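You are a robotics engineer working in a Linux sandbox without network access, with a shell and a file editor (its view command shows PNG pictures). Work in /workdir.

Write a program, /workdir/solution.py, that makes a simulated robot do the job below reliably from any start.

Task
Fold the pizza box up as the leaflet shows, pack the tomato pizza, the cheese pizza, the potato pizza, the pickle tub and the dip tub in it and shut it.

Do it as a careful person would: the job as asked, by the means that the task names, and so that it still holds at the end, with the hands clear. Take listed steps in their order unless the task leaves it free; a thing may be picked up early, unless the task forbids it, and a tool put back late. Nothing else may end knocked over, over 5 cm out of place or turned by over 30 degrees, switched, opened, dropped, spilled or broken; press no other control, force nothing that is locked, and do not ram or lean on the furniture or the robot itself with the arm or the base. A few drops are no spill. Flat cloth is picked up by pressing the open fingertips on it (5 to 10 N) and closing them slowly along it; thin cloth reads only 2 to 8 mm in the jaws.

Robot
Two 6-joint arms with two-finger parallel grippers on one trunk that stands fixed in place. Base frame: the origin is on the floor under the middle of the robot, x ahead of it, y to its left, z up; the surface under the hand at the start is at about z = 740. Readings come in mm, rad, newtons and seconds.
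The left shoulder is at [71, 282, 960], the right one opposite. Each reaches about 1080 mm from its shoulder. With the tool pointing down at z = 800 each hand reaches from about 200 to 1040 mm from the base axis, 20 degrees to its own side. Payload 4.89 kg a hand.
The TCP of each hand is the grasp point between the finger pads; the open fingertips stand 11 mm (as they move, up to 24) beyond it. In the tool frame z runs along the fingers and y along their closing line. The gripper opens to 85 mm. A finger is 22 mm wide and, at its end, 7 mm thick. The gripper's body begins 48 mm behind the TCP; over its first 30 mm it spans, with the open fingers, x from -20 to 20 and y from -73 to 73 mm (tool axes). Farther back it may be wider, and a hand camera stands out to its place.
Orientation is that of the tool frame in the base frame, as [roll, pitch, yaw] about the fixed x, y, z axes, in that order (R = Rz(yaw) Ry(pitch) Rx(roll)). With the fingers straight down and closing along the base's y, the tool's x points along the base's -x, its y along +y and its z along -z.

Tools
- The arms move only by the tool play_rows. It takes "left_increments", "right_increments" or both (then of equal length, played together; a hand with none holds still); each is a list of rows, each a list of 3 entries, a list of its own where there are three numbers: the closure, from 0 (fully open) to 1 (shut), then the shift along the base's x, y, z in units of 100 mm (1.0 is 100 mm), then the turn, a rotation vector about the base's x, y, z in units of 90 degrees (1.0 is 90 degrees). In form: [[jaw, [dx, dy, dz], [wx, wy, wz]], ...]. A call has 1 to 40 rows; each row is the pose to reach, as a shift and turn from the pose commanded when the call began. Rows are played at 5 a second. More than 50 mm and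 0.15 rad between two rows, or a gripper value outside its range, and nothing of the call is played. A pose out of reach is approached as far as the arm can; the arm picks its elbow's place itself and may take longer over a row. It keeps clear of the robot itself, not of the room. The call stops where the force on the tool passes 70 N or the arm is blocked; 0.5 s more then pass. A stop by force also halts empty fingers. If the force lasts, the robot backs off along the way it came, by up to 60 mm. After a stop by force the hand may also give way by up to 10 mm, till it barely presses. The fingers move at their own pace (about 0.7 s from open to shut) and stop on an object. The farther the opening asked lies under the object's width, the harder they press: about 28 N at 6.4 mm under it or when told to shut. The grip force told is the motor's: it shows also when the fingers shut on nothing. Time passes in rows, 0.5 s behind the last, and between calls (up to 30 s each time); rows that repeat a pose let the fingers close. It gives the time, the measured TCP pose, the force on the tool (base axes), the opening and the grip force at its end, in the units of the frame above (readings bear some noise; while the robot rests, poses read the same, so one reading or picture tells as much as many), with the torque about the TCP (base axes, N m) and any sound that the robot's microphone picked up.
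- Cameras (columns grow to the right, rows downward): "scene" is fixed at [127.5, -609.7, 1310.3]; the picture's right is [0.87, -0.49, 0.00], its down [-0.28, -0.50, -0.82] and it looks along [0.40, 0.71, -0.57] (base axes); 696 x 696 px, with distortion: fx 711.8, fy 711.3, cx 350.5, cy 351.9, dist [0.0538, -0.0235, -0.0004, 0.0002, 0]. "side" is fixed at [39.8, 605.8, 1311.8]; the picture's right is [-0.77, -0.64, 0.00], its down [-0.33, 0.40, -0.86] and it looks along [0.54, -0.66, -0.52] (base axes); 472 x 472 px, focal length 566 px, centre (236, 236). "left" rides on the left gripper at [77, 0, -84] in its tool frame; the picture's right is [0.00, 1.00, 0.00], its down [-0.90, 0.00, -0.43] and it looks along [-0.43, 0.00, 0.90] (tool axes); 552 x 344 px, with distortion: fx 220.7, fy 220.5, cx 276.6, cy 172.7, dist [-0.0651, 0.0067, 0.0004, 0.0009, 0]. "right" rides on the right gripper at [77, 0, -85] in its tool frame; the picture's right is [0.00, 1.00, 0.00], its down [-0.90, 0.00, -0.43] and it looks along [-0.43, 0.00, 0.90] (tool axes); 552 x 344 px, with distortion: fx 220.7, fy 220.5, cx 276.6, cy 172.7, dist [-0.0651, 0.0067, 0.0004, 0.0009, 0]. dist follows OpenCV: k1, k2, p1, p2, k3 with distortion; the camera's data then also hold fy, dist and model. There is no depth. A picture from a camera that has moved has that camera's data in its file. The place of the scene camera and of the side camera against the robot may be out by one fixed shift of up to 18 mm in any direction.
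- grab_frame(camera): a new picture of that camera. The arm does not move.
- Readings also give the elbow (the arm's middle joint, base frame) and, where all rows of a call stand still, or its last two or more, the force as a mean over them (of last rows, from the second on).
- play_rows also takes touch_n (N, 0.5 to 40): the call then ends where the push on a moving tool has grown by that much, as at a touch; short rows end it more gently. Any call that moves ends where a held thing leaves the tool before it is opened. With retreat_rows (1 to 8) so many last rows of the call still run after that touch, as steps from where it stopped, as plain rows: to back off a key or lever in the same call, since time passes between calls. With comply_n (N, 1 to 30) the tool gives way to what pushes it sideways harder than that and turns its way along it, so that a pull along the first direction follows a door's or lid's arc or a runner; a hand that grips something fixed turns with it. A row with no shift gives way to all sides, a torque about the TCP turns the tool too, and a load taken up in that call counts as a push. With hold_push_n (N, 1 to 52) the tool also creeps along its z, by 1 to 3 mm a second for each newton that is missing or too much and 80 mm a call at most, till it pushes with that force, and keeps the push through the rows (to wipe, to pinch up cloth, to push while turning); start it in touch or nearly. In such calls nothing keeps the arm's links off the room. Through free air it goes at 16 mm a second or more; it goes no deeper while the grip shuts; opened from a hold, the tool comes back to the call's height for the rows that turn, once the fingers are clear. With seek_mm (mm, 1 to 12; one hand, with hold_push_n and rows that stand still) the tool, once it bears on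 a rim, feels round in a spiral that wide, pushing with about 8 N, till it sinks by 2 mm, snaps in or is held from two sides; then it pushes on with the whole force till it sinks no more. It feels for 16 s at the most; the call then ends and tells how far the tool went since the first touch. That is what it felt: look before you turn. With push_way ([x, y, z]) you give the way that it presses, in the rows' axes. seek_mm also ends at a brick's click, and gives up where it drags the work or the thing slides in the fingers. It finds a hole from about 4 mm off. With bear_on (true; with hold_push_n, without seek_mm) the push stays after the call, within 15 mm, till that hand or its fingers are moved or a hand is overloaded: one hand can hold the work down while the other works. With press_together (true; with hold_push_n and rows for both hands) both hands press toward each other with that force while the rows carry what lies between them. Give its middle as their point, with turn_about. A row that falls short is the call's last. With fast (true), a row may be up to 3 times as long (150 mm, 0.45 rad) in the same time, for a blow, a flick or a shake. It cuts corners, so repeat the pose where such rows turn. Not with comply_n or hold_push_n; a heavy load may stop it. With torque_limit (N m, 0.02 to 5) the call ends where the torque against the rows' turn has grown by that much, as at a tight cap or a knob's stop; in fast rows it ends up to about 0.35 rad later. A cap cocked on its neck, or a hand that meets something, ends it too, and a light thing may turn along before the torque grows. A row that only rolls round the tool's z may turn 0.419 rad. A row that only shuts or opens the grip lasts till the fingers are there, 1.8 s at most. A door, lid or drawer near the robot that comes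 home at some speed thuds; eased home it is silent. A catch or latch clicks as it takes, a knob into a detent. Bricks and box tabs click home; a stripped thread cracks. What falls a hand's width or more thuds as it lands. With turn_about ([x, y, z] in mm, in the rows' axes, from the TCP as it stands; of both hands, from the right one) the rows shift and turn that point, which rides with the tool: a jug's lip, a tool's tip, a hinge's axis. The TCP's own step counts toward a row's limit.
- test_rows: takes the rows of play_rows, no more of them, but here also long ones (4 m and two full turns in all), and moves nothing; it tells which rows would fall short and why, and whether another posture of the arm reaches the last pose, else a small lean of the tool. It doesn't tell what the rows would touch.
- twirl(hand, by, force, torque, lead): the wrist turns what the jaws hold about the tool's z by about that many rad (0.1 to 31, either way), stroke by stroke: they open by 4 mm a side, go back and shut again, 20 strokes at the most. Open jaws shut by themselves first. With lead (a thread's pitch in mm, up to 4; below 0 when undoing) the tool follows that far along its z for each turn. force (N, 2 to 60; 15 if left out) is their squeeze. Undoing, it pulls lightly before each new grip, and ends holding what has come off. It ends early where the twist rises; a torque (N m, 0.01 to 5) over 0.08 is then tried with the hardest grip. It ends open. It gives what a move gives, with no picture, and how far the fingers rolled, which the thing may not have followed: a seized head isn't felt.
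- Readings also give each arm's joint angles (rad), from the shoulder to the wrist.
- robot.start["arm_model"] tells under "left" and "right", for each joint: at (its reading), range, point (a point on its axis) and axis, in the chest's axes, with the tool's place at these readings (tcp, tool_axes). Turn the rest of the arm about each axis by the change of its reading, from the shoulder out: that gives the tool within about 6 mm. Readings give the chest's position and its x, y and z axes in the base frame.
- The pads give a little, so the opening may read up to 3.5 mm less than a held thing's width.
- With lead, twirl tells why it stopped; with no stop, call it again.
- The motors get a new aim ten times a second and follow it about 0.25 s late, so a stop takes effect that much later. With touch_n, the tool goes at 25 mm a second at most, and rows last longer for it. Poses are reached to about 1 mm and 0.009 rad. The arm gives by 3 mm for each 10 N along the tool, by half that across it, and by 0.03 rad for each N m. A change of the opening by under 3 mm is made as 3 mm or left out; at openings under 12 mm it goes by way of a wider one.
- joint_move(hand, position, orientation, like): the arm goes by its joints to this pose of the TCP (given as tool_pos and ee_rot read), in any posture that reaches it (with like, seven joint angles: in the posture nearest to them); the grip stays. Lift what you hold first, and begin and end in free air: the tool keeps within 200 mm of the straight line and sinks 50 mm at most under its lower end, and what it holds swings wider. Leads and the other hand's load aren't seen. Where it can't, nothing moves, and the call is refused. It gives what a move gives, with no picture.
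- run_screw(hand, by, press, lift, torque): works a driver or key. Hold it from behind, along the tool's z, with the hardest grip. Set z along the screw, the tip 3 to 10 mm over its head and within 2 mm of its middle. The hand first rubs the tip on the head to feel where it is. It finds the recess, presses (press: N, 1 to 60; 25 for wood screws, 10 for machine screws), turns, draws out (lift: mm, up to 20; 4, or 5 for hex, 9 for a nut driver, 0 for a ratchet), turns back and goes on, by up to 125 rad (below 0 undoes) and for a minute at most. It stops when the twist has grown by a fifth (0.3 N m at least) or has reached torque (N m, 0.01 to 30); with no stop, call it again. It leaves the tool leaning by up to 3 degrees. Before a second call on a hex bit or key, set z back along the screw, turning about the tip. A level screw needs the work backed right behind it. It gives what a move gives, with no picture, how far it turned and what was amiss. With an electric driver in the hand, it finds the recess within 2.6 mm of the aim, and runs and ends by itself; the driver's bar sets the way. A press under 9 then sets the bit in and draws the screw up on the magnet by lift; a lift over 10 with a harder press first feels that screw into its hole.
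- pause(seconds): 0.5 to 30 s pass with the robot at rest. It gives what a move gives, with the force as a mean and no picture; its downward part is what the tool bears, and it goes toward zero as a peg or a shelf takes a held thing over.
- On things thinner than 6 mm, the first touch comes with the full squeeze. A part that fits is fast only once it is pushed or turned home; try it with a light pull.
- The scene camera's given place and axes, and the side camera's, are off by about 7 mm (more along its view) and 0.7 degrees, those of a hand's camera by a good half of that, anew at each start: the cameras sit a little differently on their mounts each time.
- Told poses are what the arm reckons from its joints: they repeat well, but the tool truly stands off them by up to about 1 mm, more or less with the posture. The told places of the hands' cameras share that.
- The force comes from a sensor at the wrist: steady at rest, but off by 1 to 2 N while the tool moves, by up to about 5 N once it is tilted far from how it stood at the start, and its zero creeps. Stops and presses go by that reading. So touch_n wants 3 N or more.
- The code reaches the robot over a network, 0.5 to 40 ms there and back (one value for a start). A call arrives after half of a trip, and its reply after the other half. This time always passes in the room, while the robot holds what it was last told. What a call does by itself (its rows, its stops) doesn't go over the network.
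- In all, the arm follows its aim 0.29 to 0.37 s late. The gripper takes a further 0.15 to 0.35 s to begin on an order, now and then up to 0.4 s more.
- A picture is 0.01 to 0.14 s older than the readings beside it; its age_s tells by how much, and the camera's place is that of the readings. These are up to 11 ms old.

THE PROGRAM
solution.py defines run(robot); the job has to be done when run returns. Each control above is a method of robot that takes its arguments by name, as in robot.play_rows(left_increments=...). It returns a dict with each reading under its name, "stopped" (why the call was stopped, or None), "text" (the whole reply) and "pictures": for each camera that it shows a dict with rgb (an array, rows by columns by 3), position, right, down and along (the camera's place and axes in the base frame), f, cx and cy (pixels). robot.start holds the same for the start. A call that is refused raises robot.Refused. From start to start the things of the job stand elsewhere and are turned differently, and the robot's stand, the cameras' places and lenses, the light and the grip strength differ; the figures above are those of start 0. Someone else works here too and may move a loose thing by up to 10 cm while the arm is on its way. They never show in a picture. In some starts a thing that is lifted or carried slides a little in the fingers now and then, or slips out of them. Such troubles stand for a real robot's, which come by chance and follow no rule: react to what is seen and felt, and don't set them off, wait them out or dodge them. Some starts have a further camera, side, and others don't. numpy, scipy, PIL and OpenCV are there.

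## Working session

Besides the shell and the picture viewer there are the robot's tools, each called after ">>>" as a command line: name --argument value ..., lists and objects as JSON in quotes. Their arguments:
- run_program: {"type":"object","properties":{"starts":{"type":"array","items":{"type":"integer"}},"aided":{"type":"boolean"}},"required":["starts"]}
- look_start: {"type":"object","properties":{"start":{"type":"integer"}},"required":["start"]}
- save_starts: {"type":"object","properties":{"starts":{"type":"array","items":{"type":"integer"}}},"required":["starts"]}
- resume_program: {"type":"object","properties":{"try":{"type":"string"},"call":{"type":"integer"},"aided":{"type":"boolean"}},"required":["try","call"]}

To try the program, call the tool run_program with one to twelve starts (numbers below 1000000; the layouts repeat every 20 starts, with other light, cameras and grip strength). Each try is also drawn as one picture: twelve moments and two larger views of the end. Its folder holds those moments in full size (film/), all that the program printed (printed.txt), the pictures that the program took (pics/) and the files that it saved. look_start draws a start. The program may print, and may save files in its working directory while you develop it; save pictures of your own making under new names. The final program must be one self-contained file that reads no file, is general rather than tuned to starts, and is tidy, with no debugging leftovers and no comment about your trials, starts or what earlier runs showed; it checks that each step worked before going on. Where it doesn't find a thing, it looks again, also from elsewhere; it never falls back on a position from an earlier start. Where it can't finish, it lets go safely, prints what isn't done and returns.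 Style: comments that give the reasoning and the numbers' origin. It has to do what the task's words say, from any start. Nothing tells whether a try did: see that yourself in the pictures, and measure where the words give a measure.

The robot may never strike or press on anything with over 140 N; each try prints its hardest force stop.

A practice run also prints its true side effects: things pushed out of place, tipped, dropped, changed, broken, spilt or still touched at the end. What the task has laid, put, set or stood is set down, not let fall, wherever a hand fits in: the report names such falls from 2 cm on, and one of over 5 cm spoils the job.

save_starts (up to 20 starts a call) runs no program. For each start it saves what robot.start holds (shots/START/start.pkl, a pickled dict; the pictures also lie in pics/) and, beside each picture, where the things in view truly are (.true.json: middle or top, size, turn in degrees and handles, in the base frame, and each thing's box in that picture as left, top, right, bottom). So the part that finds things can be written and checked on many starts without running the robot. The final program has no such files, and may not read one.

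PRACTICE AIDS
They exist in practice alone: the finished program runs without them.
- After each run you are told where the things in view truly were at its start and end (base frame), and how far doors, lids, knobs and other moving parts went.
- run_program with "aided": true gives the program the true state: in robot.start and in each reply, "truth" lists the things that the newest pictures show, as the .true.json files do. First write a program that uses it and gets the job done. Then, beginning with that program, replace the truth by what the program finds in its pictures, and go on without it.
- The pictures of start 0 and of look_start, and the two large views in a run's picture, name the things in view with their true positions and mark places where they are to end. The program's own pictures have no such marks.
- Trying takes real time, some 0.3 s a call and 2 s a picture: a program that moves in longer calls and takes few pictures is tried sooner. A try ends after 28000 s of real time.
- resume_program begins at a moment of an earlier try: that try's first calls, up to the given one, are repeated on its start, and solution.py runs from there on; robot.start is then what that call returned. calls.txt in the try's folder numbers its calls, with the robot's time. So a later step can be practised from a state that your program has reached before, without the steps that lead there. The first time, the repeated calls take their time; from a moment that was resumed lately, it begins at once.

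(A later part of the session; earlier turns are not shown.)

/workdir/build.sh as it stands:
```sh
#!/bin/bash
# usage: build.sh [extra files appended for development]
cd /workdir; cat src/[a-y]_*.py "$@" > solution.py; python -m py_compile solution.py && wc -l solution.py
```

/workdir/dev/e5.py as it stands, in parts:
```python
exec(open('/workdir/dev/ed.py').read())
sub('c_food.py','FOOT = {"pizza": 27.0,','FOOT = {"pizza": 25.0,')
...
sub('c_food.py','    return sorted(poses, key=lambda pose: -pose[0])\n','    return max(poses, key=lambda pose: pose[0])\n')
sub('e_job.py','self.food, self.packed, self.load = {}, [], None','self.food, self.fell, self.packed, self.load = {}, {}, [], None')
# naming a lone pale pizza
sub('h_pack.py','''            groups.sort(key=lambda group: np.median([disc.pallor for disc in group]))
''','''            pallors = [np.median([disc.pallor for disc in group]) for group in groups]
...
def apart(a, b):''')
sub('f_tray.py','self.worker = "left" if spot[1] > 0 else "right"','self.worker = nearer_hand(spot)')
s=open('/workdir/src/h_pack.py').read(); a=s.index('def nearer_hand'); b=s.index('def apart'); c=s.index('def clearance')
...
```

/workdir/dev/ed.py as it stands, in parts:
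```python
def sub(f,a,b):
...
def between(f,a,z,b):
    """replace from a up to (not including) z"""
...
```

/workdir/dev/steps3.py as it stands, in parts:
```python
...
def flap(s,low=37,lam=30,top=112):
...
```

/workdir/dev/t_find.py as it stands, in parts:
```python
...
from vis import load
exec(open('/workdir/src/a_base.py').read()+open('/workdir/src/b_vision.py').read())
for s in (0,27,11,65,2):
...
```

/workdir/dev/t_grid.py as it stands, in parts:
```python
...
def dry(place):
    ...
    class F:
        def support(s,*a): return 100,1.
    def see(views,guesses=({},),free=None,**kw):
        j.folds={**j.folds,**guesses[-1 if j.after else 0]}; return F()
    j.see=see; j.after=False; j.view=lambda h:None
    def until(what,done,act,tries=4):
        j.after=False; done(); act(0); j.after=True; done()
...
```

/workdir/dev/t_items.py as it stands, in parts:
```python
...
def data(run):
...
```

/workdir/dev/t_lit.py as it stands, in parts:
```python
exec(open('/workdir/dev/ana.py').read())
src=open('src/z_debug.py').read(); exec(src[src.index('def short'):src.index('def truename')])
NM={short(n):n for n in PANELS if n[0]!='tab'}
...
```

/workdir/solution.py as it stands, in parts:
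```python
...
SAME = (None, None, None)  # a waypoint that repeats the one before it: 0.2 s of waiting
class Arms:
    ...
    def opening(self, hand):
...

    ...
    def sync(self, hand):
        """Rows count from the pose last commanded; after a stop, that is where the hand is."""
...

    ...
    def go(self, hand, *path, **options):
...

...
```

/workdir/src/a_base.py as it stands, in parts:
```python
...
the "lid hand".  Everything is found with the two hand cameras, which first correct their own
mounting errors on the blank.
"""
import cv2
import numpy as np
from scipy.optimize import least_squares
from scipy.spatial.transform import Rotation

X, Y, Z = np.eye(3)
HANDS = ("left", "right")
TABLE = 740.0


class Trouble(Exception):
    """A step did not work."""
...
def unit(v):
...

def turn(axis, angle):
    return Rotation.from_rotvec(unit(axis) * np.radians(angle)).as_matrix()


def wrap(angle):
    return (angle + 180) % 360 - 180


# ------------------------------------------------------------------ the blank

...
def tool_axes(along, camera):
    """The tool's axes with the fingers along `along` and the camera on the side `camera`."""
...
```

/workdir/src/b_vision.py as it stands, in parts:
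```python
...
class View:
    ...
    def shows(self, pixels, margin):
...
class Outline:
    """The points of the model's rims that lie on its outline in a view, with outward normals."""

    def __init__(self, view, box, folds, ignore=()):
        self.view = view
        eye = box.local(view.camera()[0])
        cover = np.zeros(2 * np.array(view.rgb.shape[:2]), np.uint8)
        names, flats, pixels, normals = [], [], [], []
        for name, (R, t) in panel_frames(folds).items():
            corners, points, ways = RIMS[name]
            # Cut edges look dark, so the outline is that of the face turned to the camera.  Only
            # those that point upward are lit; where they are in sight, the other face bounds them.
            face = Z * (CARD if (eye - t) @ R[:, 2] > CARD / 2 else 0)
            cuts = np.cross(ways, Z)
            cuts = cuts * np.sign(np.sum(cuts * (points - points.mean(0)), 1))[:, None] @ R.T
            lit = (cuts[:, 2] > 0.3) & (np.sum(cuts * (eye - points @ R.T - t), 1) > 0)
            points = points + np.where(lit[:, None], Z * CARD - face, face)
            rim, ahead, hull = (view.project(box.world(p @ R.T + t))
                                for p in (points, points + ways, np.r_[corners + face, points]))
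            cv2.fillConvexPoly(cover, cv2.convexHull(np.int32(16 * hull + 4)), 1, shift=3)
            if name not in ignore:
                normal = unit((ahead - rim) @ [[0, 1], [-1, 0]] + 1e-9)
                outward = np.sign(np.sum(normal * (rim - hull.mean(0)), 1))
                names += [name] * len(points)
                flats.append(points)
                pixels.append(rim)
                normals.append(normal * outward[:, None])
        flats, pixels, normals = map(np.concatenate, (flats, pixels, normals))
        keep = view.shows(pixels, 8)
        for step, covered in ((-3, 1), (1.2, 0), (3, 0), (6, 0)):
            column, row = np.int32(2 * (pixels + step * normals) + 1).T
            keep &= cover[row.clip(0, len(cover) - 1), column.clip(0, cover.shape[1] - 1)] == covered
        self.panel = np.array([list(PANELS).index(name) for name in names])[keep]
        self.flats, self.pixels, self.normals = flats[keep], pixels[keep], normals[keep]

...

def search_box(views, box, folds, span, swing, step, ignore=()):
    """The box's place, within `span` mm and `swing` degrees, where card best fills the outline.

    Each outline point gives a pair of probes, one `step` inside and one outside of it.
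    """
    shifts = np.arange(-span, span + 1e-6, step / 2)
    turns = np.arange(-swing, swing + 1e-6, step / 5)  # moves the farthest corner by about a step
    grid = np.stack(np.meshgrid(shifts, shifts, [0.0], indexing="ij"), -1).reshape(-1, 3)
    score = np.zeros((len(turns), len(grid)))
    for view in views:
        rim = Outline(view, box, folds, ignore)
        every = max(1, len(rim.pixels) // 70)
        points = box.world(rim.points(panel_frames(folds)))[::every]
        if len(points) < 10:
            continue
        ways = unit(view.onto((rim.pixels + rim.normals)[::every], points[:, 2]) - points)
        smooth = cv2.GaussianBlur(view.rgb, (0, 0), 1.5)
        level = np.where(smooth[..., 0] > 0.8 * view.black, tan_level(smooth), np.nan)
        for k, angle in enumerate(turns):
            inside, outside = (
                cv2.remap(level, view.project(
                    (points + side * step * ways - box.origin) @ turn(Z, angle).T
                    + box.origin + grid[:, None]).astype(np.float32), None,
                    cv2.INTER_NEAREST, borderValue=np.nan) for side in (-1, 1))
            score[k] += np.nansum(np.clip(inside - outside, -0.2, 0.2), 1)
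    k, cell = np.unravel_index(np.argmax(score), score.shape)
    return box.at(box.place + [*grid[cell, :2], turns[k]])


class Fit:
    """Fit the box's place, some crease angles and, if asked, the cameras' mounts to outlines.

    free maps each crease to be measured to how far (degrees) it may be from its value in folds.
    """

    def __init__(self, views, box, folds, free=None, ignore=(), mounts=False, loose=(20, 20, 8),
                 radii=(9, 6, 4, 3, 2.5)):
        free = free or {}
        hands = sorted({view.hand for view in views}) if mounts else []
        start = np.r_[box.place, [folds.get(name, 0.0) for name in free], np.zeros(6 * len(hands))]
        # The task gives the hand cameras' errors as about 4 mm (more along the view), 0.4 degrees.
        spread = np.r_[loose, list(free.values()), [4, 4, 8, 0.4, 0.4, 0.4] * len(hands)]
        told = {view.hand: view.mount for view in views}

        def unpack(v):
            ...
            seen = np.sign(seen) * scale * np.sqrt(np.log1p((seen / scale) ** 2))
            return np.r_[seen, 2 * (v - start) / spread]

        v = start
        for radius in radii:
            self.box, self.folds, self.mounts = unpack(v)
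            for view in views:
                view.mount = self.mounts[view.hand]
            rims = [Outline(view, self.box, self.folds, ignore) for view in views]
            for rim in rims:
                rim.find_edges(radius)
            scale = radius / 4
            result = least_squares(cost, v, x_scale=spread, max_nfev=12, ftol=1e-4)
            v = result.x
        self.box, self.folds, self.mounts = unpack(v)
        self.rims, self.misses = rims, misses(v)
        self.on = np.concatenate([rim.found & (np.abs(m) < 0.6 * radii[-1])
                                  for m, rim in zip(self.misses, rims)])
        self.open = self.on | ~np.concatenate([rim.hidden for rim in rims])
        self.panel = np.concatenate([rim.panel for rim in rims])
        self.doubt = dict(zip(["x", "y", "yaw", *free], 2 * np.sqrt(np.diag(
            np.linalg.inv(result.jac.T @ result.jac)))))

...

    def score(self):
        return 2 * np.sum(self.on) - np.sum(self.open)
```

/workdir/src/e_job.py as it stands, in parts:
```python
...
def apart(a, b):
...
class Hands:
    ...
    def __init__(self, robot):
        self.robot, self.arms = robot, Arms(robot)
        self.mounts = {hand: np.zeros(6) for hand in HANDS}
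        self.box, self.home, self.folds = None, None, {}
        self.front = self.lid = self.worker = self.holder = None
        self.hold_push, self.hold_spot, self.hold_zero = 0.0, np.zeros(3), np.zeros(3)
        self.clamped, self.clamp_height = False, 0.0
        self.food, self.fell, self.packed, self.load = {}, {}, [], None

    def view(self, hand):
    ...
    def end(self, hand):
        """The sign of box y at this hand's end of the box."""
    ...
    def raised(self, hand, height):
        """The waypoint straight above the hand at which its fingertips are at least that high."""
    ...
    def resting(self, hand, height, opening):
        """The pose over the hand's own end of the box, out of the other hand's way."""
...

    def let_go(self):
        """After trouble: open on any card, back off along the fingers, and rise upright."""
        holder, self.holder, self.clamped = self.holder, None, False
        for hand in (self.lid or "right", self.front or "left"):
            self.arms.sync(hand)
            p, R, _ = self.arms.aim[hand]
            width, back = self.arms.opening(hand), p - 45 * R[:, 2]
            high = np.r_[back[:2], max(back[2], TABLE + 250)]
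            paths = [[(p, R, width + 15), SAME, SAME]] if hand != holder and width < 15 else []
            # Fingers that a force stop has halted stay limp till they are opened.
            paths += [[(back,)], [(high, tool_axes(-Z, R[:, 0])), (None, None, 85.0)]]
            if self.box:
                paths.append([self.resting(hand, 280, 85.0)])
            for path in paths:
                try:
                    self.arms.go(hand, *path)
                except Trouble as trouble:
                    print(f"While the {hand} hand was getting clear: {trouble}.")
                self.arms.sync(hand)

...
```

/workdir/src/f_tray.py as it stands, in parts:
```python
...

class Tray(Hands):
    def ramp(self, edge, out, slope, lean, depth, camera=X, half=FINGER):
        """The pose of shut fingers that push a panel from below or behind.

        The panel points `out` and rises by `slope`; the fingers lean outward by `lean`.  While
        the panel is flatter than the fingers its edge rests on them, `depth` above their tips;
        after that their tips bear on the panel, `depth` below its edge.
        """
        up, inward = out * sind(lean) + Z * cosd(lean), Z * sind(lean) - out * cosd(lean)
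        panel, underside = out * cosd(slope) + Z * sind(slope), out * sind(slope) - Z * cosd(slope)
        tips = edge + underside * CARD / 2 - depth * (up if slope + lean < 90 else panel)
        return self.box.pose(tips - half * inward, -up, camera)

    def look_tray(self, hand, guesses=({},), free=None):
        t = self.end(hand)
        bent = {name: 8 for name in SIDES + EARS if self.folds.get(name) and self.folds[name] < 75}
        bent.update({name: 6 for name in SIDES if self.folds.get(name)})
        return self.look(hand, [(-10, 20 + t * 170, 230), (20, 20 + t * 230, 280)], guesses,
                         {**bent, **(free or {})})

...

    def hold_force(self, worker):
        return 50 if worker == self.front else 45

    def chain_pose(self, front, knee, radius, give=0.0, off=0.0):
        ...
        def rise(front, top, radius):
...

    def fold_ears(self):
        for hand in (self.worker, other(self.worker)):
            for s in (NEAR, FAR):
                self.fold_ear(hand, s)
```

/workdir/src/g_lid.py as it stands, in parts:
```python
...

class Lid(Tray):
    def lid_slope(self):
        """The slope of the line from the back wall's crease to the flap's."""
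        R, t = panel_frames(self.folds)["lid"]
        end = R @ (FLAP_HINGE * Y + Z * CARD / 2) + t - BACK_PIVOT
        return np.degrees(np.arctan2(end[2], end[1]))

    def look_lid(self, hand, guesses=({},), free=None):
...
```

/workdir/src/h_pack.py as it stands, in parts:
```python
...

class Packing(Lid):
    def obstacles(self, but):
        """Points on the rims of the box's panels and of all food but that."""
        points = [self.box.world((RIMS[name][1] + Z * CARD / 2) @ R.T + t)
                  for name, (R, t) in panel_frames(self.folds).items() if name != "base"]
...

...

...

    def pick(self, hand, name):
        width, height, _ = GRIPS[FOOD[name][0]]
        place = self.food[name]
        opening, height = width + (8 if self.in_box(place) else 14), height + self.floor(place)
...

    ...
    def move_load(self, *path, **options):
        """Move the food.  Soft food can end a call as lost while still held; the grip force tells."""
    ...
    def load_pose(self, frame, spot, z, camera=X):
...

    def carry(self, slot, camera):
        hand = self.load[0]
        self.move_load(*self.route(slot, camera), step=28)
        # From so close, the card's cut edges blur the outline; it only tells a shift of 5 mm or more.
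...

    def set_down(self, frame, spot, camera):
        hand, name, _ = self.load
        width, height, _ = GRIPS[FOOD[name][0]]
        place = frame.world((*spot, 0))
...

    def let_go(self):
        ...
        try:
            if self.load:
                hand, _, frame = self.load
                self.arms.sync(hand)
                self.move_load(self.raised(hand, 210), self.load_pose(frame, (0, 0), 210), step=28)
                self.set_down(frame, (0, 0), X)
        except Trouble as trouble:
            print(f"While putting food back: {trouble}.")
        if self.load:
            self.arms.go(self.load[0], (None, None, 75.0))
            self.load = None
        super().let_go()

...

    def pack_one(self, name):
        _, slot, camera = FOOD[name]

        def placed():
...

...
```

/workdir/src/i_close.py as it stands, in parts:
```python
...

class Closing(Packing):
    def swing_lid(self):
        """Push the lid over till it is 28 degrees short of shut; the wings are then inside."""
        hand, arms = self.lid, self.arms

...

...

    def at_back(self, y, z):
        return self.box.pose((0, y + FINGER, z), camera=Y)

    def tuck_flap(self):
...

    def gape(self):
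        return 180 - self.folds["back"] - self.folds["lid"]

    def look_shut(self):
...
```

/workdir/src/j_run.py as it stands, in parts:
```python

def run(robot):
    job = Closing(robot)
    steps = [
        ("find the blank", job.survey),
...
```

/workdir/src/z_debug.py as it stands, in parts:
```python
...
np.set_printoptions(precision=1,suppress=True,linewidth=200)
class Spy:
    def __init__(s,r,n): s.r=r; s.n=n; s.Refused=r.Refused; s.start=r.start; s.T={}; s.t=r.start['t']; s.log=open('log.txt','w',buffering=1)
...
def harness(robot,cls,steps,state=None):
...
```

```bash
cd /workdir && python - <<'E'
exec(open('dev/ed.py').read())
sub('a_base.py','''def wrap(angle):
    return (angle + 180) % 360 - 180


''','')
sub('z_debug.py','class Spy:','def wrap(a): return (a+180)%360-180\nclass Spy:')
sub('a_base.py','''mounting errors on the blank.
"""''','''mounting errors on the blank.

The sizes of card and food are measured in pictures, their stiffness and spring-back with the
wrist's force sensor; the gripper's sizes and the arms' give are the robot's data.  Other lengths in
the paths are clearances round these.  Each step is repeated till a look, a force or a click
confirms it.
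"""''')
sub('a_base.py','TABLE = 740.0\n','TABLE = 740.0  # the work surface\'s height, as the task gives it\n')
sub('a_base.py','''def turn(axis, angle):
''','''def turn(axis, angle):
''')
sub('b_vision.py','def __init__(self, view, box, folds, ignore=()):','def __init__(self, view, box, folds):')
sub('b_vision.py','''            if name not in ignore:
                normal = unit((ahead - rim) @ [[0, 1], [-1, 0]] + 1e-9)
                outward = np.sign(np.sum(normal * (rim - hull.mean(0)), 1))
                names += [name] * len(points)
                flats.append(points)
                pixels.append(rim)
                normals.append(normal * outward[:, None])
''','''            normal = unit((ahead - rim) @ [[0, 1], [-1, 0]] + 1e-9)
            outward = np.sign(np.sum(normal * (rim - hull.mean(0)), 1))
            names += [name] * len(points)
            flats.append(points)
            pixels.append(rim)
            normals.append(normal * outward[:, None])
''')
sub('b_vision.py','''        keep = view.shows(pixels, 8)
''','''        keep = view.shows(pixels, 8)
        # On the outline, the model covers the pixels just inside a rim and none outside of it.
''')
sub('b_vision.py','span, swing, step, ignore=()):','span, swing, step):')
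sub('b_vision.py','rim = Outline(view, box, folds, ignore)','rim = Outline(view, box, folds)')
sub('b_vision.py','''    def __init__(self, views, box, folds, free=None, ignore=(), mounts=False, loose=(20, 20, 8),
                 radii=(9, 6, 4, 3, 2.5)):''','''    def __init__(self, views, box, folds, free=None, mounts=False, loose=(20, 20, 8), radii=(9, 6, 4, 3, 2.5)):''')
sub('b_vision.py','''    free maps each crease to be measured to how far (degrees) it may be from its value in folds.
''','''    free maps each crease to be measured to how far (degrees) it may be from its value in folds;
    loose is the same for the box's place.  Round by round, edges are sought within radii pixels.
''')
sub('b_vision.py','Outline(view, self.box, self.folds, ignore)','Outline(view, self.box, self.folds)')
sub('b_vision.py','''            result = least_squares(cost, v, x_scale=spread, max_nfev=12, ftol=1e-4)
            v = result.x
''','''            v = least_squares(cost, v, x_scale=spread, max_nfev=12, ftol=1e-4).x
''')
between('b_vision.py','''        self.doubt = dict(''','''
    def support(''','')
sub('b_vision.py','''    def score(self):
''','''    def score(self):
        """Outline points that lie on an edge, less those that are in sight and do not."""
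''')
# let_go
between('e_job.py','''    def let_go(self):''','''    def until(''','''    def get_clear(self, hand, *path):
        """A move after trouble: if it stops short, the next one is still worth making."""
        try:
            self.arms.go(hand, *path)
        except Trouble as trouble:
            print(f"While the {hand} hand was getting clear: {trouble}.")
        self.arms.sync(hand)

    def let_go(self):
        """After trouble: open on any card, back off along the fingers, and rise upright."""
        holder, self.holder, self.clamped = self.holder, None, False
        for hand in (self.lid or "right", self.front or "left"):
            self.arms.sync(hand)
            p, R, _ = self.arms.aim[hand]
            if hand != holder and self.arms.opening(hand) < 15:
                self.get_clear(hand, (p, R, self.arms.opening(hand) + 15), SAME, SAME)
            self.get_clear(hand, (p - 45 * R[:, 2],))
            # Fingers that a force stop has halted stay limp till they are opened.
            self.get_clear(hand, (*self.raised(hand, 230), tool_axes(-Z, R[:, 0])), (None, None, 85.0))
            if self.box:
                self.get_clear(hand, self.resting(hand, 280, 85.0))

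''')
between('h_pack.py','''        try:
            if self.load:''','''        super().let_go()''','''        if self.load:
            hand, _, frame = self.load
            try:
                self.arms.sync(hand)
                self.move_load(self.raised(hand, 210), self.load_pose(frame, (0, 0), 210), step=28)
                self.set_down(frame, (0, 0), X)
            except Trouble as trouble:
                print(f"While putting food back: {trouble}.")
                self.load = None
                self.get_clear(hand, (None, None, 75.0))
''')
sub('f_tray.py','class Tray(Hands):\n','class Tray(Hands):\n    """One hand presses the base onto the table while the other folds walls and ears."""\n\n')
sub('g_lid.py','class Lid(Tray):\n','class Lid(Tray):\n    """The front hand holds the tray while the lid hand raises the lid and folds its wings and flap."""\n\n')
sub('h_pack.py','class Packing(Lid):\n','class Packing(Lid):\n    """Find the food, and set each thing in its place with the nearer hand."""\n\n')
sub('i_close.py','class Closing(Packing):\n','class Closing(Packing):\n    """Swing the lid over, tuck its flap in and press it home."""\n\n')
sub('j_run.py','def run(robot):\n','def run(robot):\n    """The leaflet\'s steps in their order, with the packing before the last."""\n')
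sub('e_job.py','''        self.food, self.fell, self.packed, self.load = {}, {}, [], None
''','''        # Where each thing lies, where any was lost, what is packed, and (hand, name, origin) of what is held.
        self.food, self.fell, self.packed, self.load = {}, {}, [], None
''')
sub('e_job.py','''        self.box, self.home, self.folds = None, None, {}
''','''        self.box, self.home, self.folds = None, None, {}  # its frame now and before it was moved; its creases
''')
sub('h_pack.py','''    def carry(self, slot, camera):
''','''    def carry(self, slot, camera):
        """Bring the food over its slot, and make sure that the box is still there."""
''')
sub('h_pack.py','''    def set_down(self, frame, spot, camera):
''','''    def set_down(self, frame, spot, camera):
        """Lower the food till it stands, open just enough to clear it, and rise."""
''')
sub('h_pack.py','''    def pick(self, hand, name):
''','''    def pick(self, hand, name):
        """The jaws come down 7 mm clear of it on each side; in the box there is only room for 4."""
''')
sub('h_pack.py','''    def pack_one(self, name):
''','''    def pack_one(self, name):
        """It counts as packed once it is seen within 6 mm of its slot."""
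''')
sub('i_close.py','''    def at_back(self, y, z):
''','''    def at_back(self, y, z):
        """Shut fingers that stand behind the box with their narrow side at y."""
''')
sub('i_close.py','''    def gape(self):
''','''    def gape(self):
        """By how many degrees the lid is short of level."""
''')
sub('f_tray.py','''    def look_tray(self, hand, guesses=({},), free=None):
''','''    def look_tray(self, hand, guesses=({},), free=None):
        """Creases that are bent but not yet locked may have moved, so they are measured too."""
''')
sub('f_tray.py','''    def hold_force(self, worker):
''','''    def hold_force(self, worker):
        """Tucking the front wall in takes the most push, so the base is then pressed hardest."""
''')
sub('f_tray.py','''    def fold_ears(self):
''','''    def fold_ears(self):
        """Each hand folds the two ears at its own end."""
''')
E
./build.sh && awk 'length>116{print FILENAME": "FNR": "length}' solution.py; sed -n 1,40p solution.py; grep -n "print(" solution.py | cut -c1-130; python dev/t_grid.py known 0 11
```

```text
1852 solution.py
solution.py: 1571: 119
solution.py: 1593: 117
"""Fold a pizza box from its flat blank, pack three pizzas and two tubs, and shut it.

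Units are mm, newtons, seconds and degrees.  Most places are given in the box frame: its origin is
on the table under the middle of the base panel, y points to the lid, x to the side wall that is
nearer to the robot, z up.  The hand on the side of the front wall is the "front hand", the other
the "lid hand".  Everything is found with the two hand cameras, which first correct their own
mounting errors on the blank.

The sizes of card and food are measured in pictures, their stiffness and spring-back with the
wrist's force sensor; the gripper's sizes and the arms' give are the robot's data.  Other lengths in
the paths are clearances round these.  Each step is repeated till a look, a force or a click
confirms it.
"""
import cv2
import numpy as np
from scipy.optimize import least_squares
from scipy.spatial.transform import Rotation

X, Y, Z = np.eye(3)
HANDS = ("left", "right")
TABLE = 740.0  # the work surface's height, as the task gives it


class Trouble(Exception):
    """A step did not work."""


def sind(a):
    return np.sin(np.radians(a))


def cosd(a):
    return np.cos(np.radians(a))


def unit(v):
    v = np.asarray(v, float)
    return v / np.linalg.norm(v, axis=-1, keepdims=True)


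778:            print(f"While the {hand} hand was getting clear: {trouble}.")
804:                print(f"While trying to {what}: {trouble}.")
1611:                print(f"While putting food back: {trouble}.")
1850:            print(f"Stopped: {trouble}. Not done: {'; '.join(what for what, _ in steps[k:])}.")
1852:    print("The box is folded, packed and shut.")
0 [463  76 148] limit 0.1@fold_side wristx 154.64@fold_side axis 182.12@crimp_wing arms 122.55@tuck_front
11 [424 160   7] limit 0.14@fold_ear wristx 103.48@fold_side axis 208.45@fold_ear arms 122.59@tuck_front
```

```bash
cd /workdir && cat > dev/x_fault.py <<'E'
PLANS={(573,74):'start_fold:6 rise:1 clamp:3 roll_wing:3 swing_lid:2',
(509,21):'fold_side:1 rise:2 raise_lid:1 roll_wing:4 swing_lid:4',
(424,160):'roll_front:2 raise_lid:3 crimp_wing:4 tuck_flap:1',
(459,-48):'roll_front:3 raise_lid:5 crimp_wing:7 tuck_flap:4',
(532,122):'tuck_front:5 fold_flap:3 tuck_flap:5',
(463,76):'tuck_front:10 crimp_wing:5 fold_flap:4 press_lid:1',
(446,108):'seat_tabs:1 swivel:2 move_load:2 tuck_flap:3',
(486,135):'rise:1 rise:2 crimp_wing:2 move_load:4 press_lid:2'}
class Exp(Closing):
    def arm(s):
        import sys,collections
        plan=PLANS[min(PLANS,key=lambda p:apart(np.array(p),s.box.place))].split(); n=collections.Counter(); mv=s.arms.move
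        def m(*a,**k):
            fr=sys._getframe(1)
            while fr.f_code.co_name in ('go','bear','<lambda>'): fr=fr.f_back
            name=fr.f_code.co_qualname.split('.')[1] if fr.f_code.co_name in ('act','done') else fr.f_code.co_name
            r=mv(*a,**k); n[name]+=1; key='%s:%d'%(name,n[name])
            if key in plan: s.L('FAULT',key); raise Trouble(key)
            return r
        m.__code__=m.__code__.replace(co_name='go'); s.arms.move=m
def run(robot): harness(robot,Exp,'survey,arm,fold_sides,fold_ears,fold_front,raise_lid,fold_wings,fold_flap,pack,shut'.split(','))
E
rm -rf dev/keep/src_086; cp -r src dev/keep/src_086; ./build.sh src/z_debug.py dev/x_fault.py
```

```text
1974 solution.py
```

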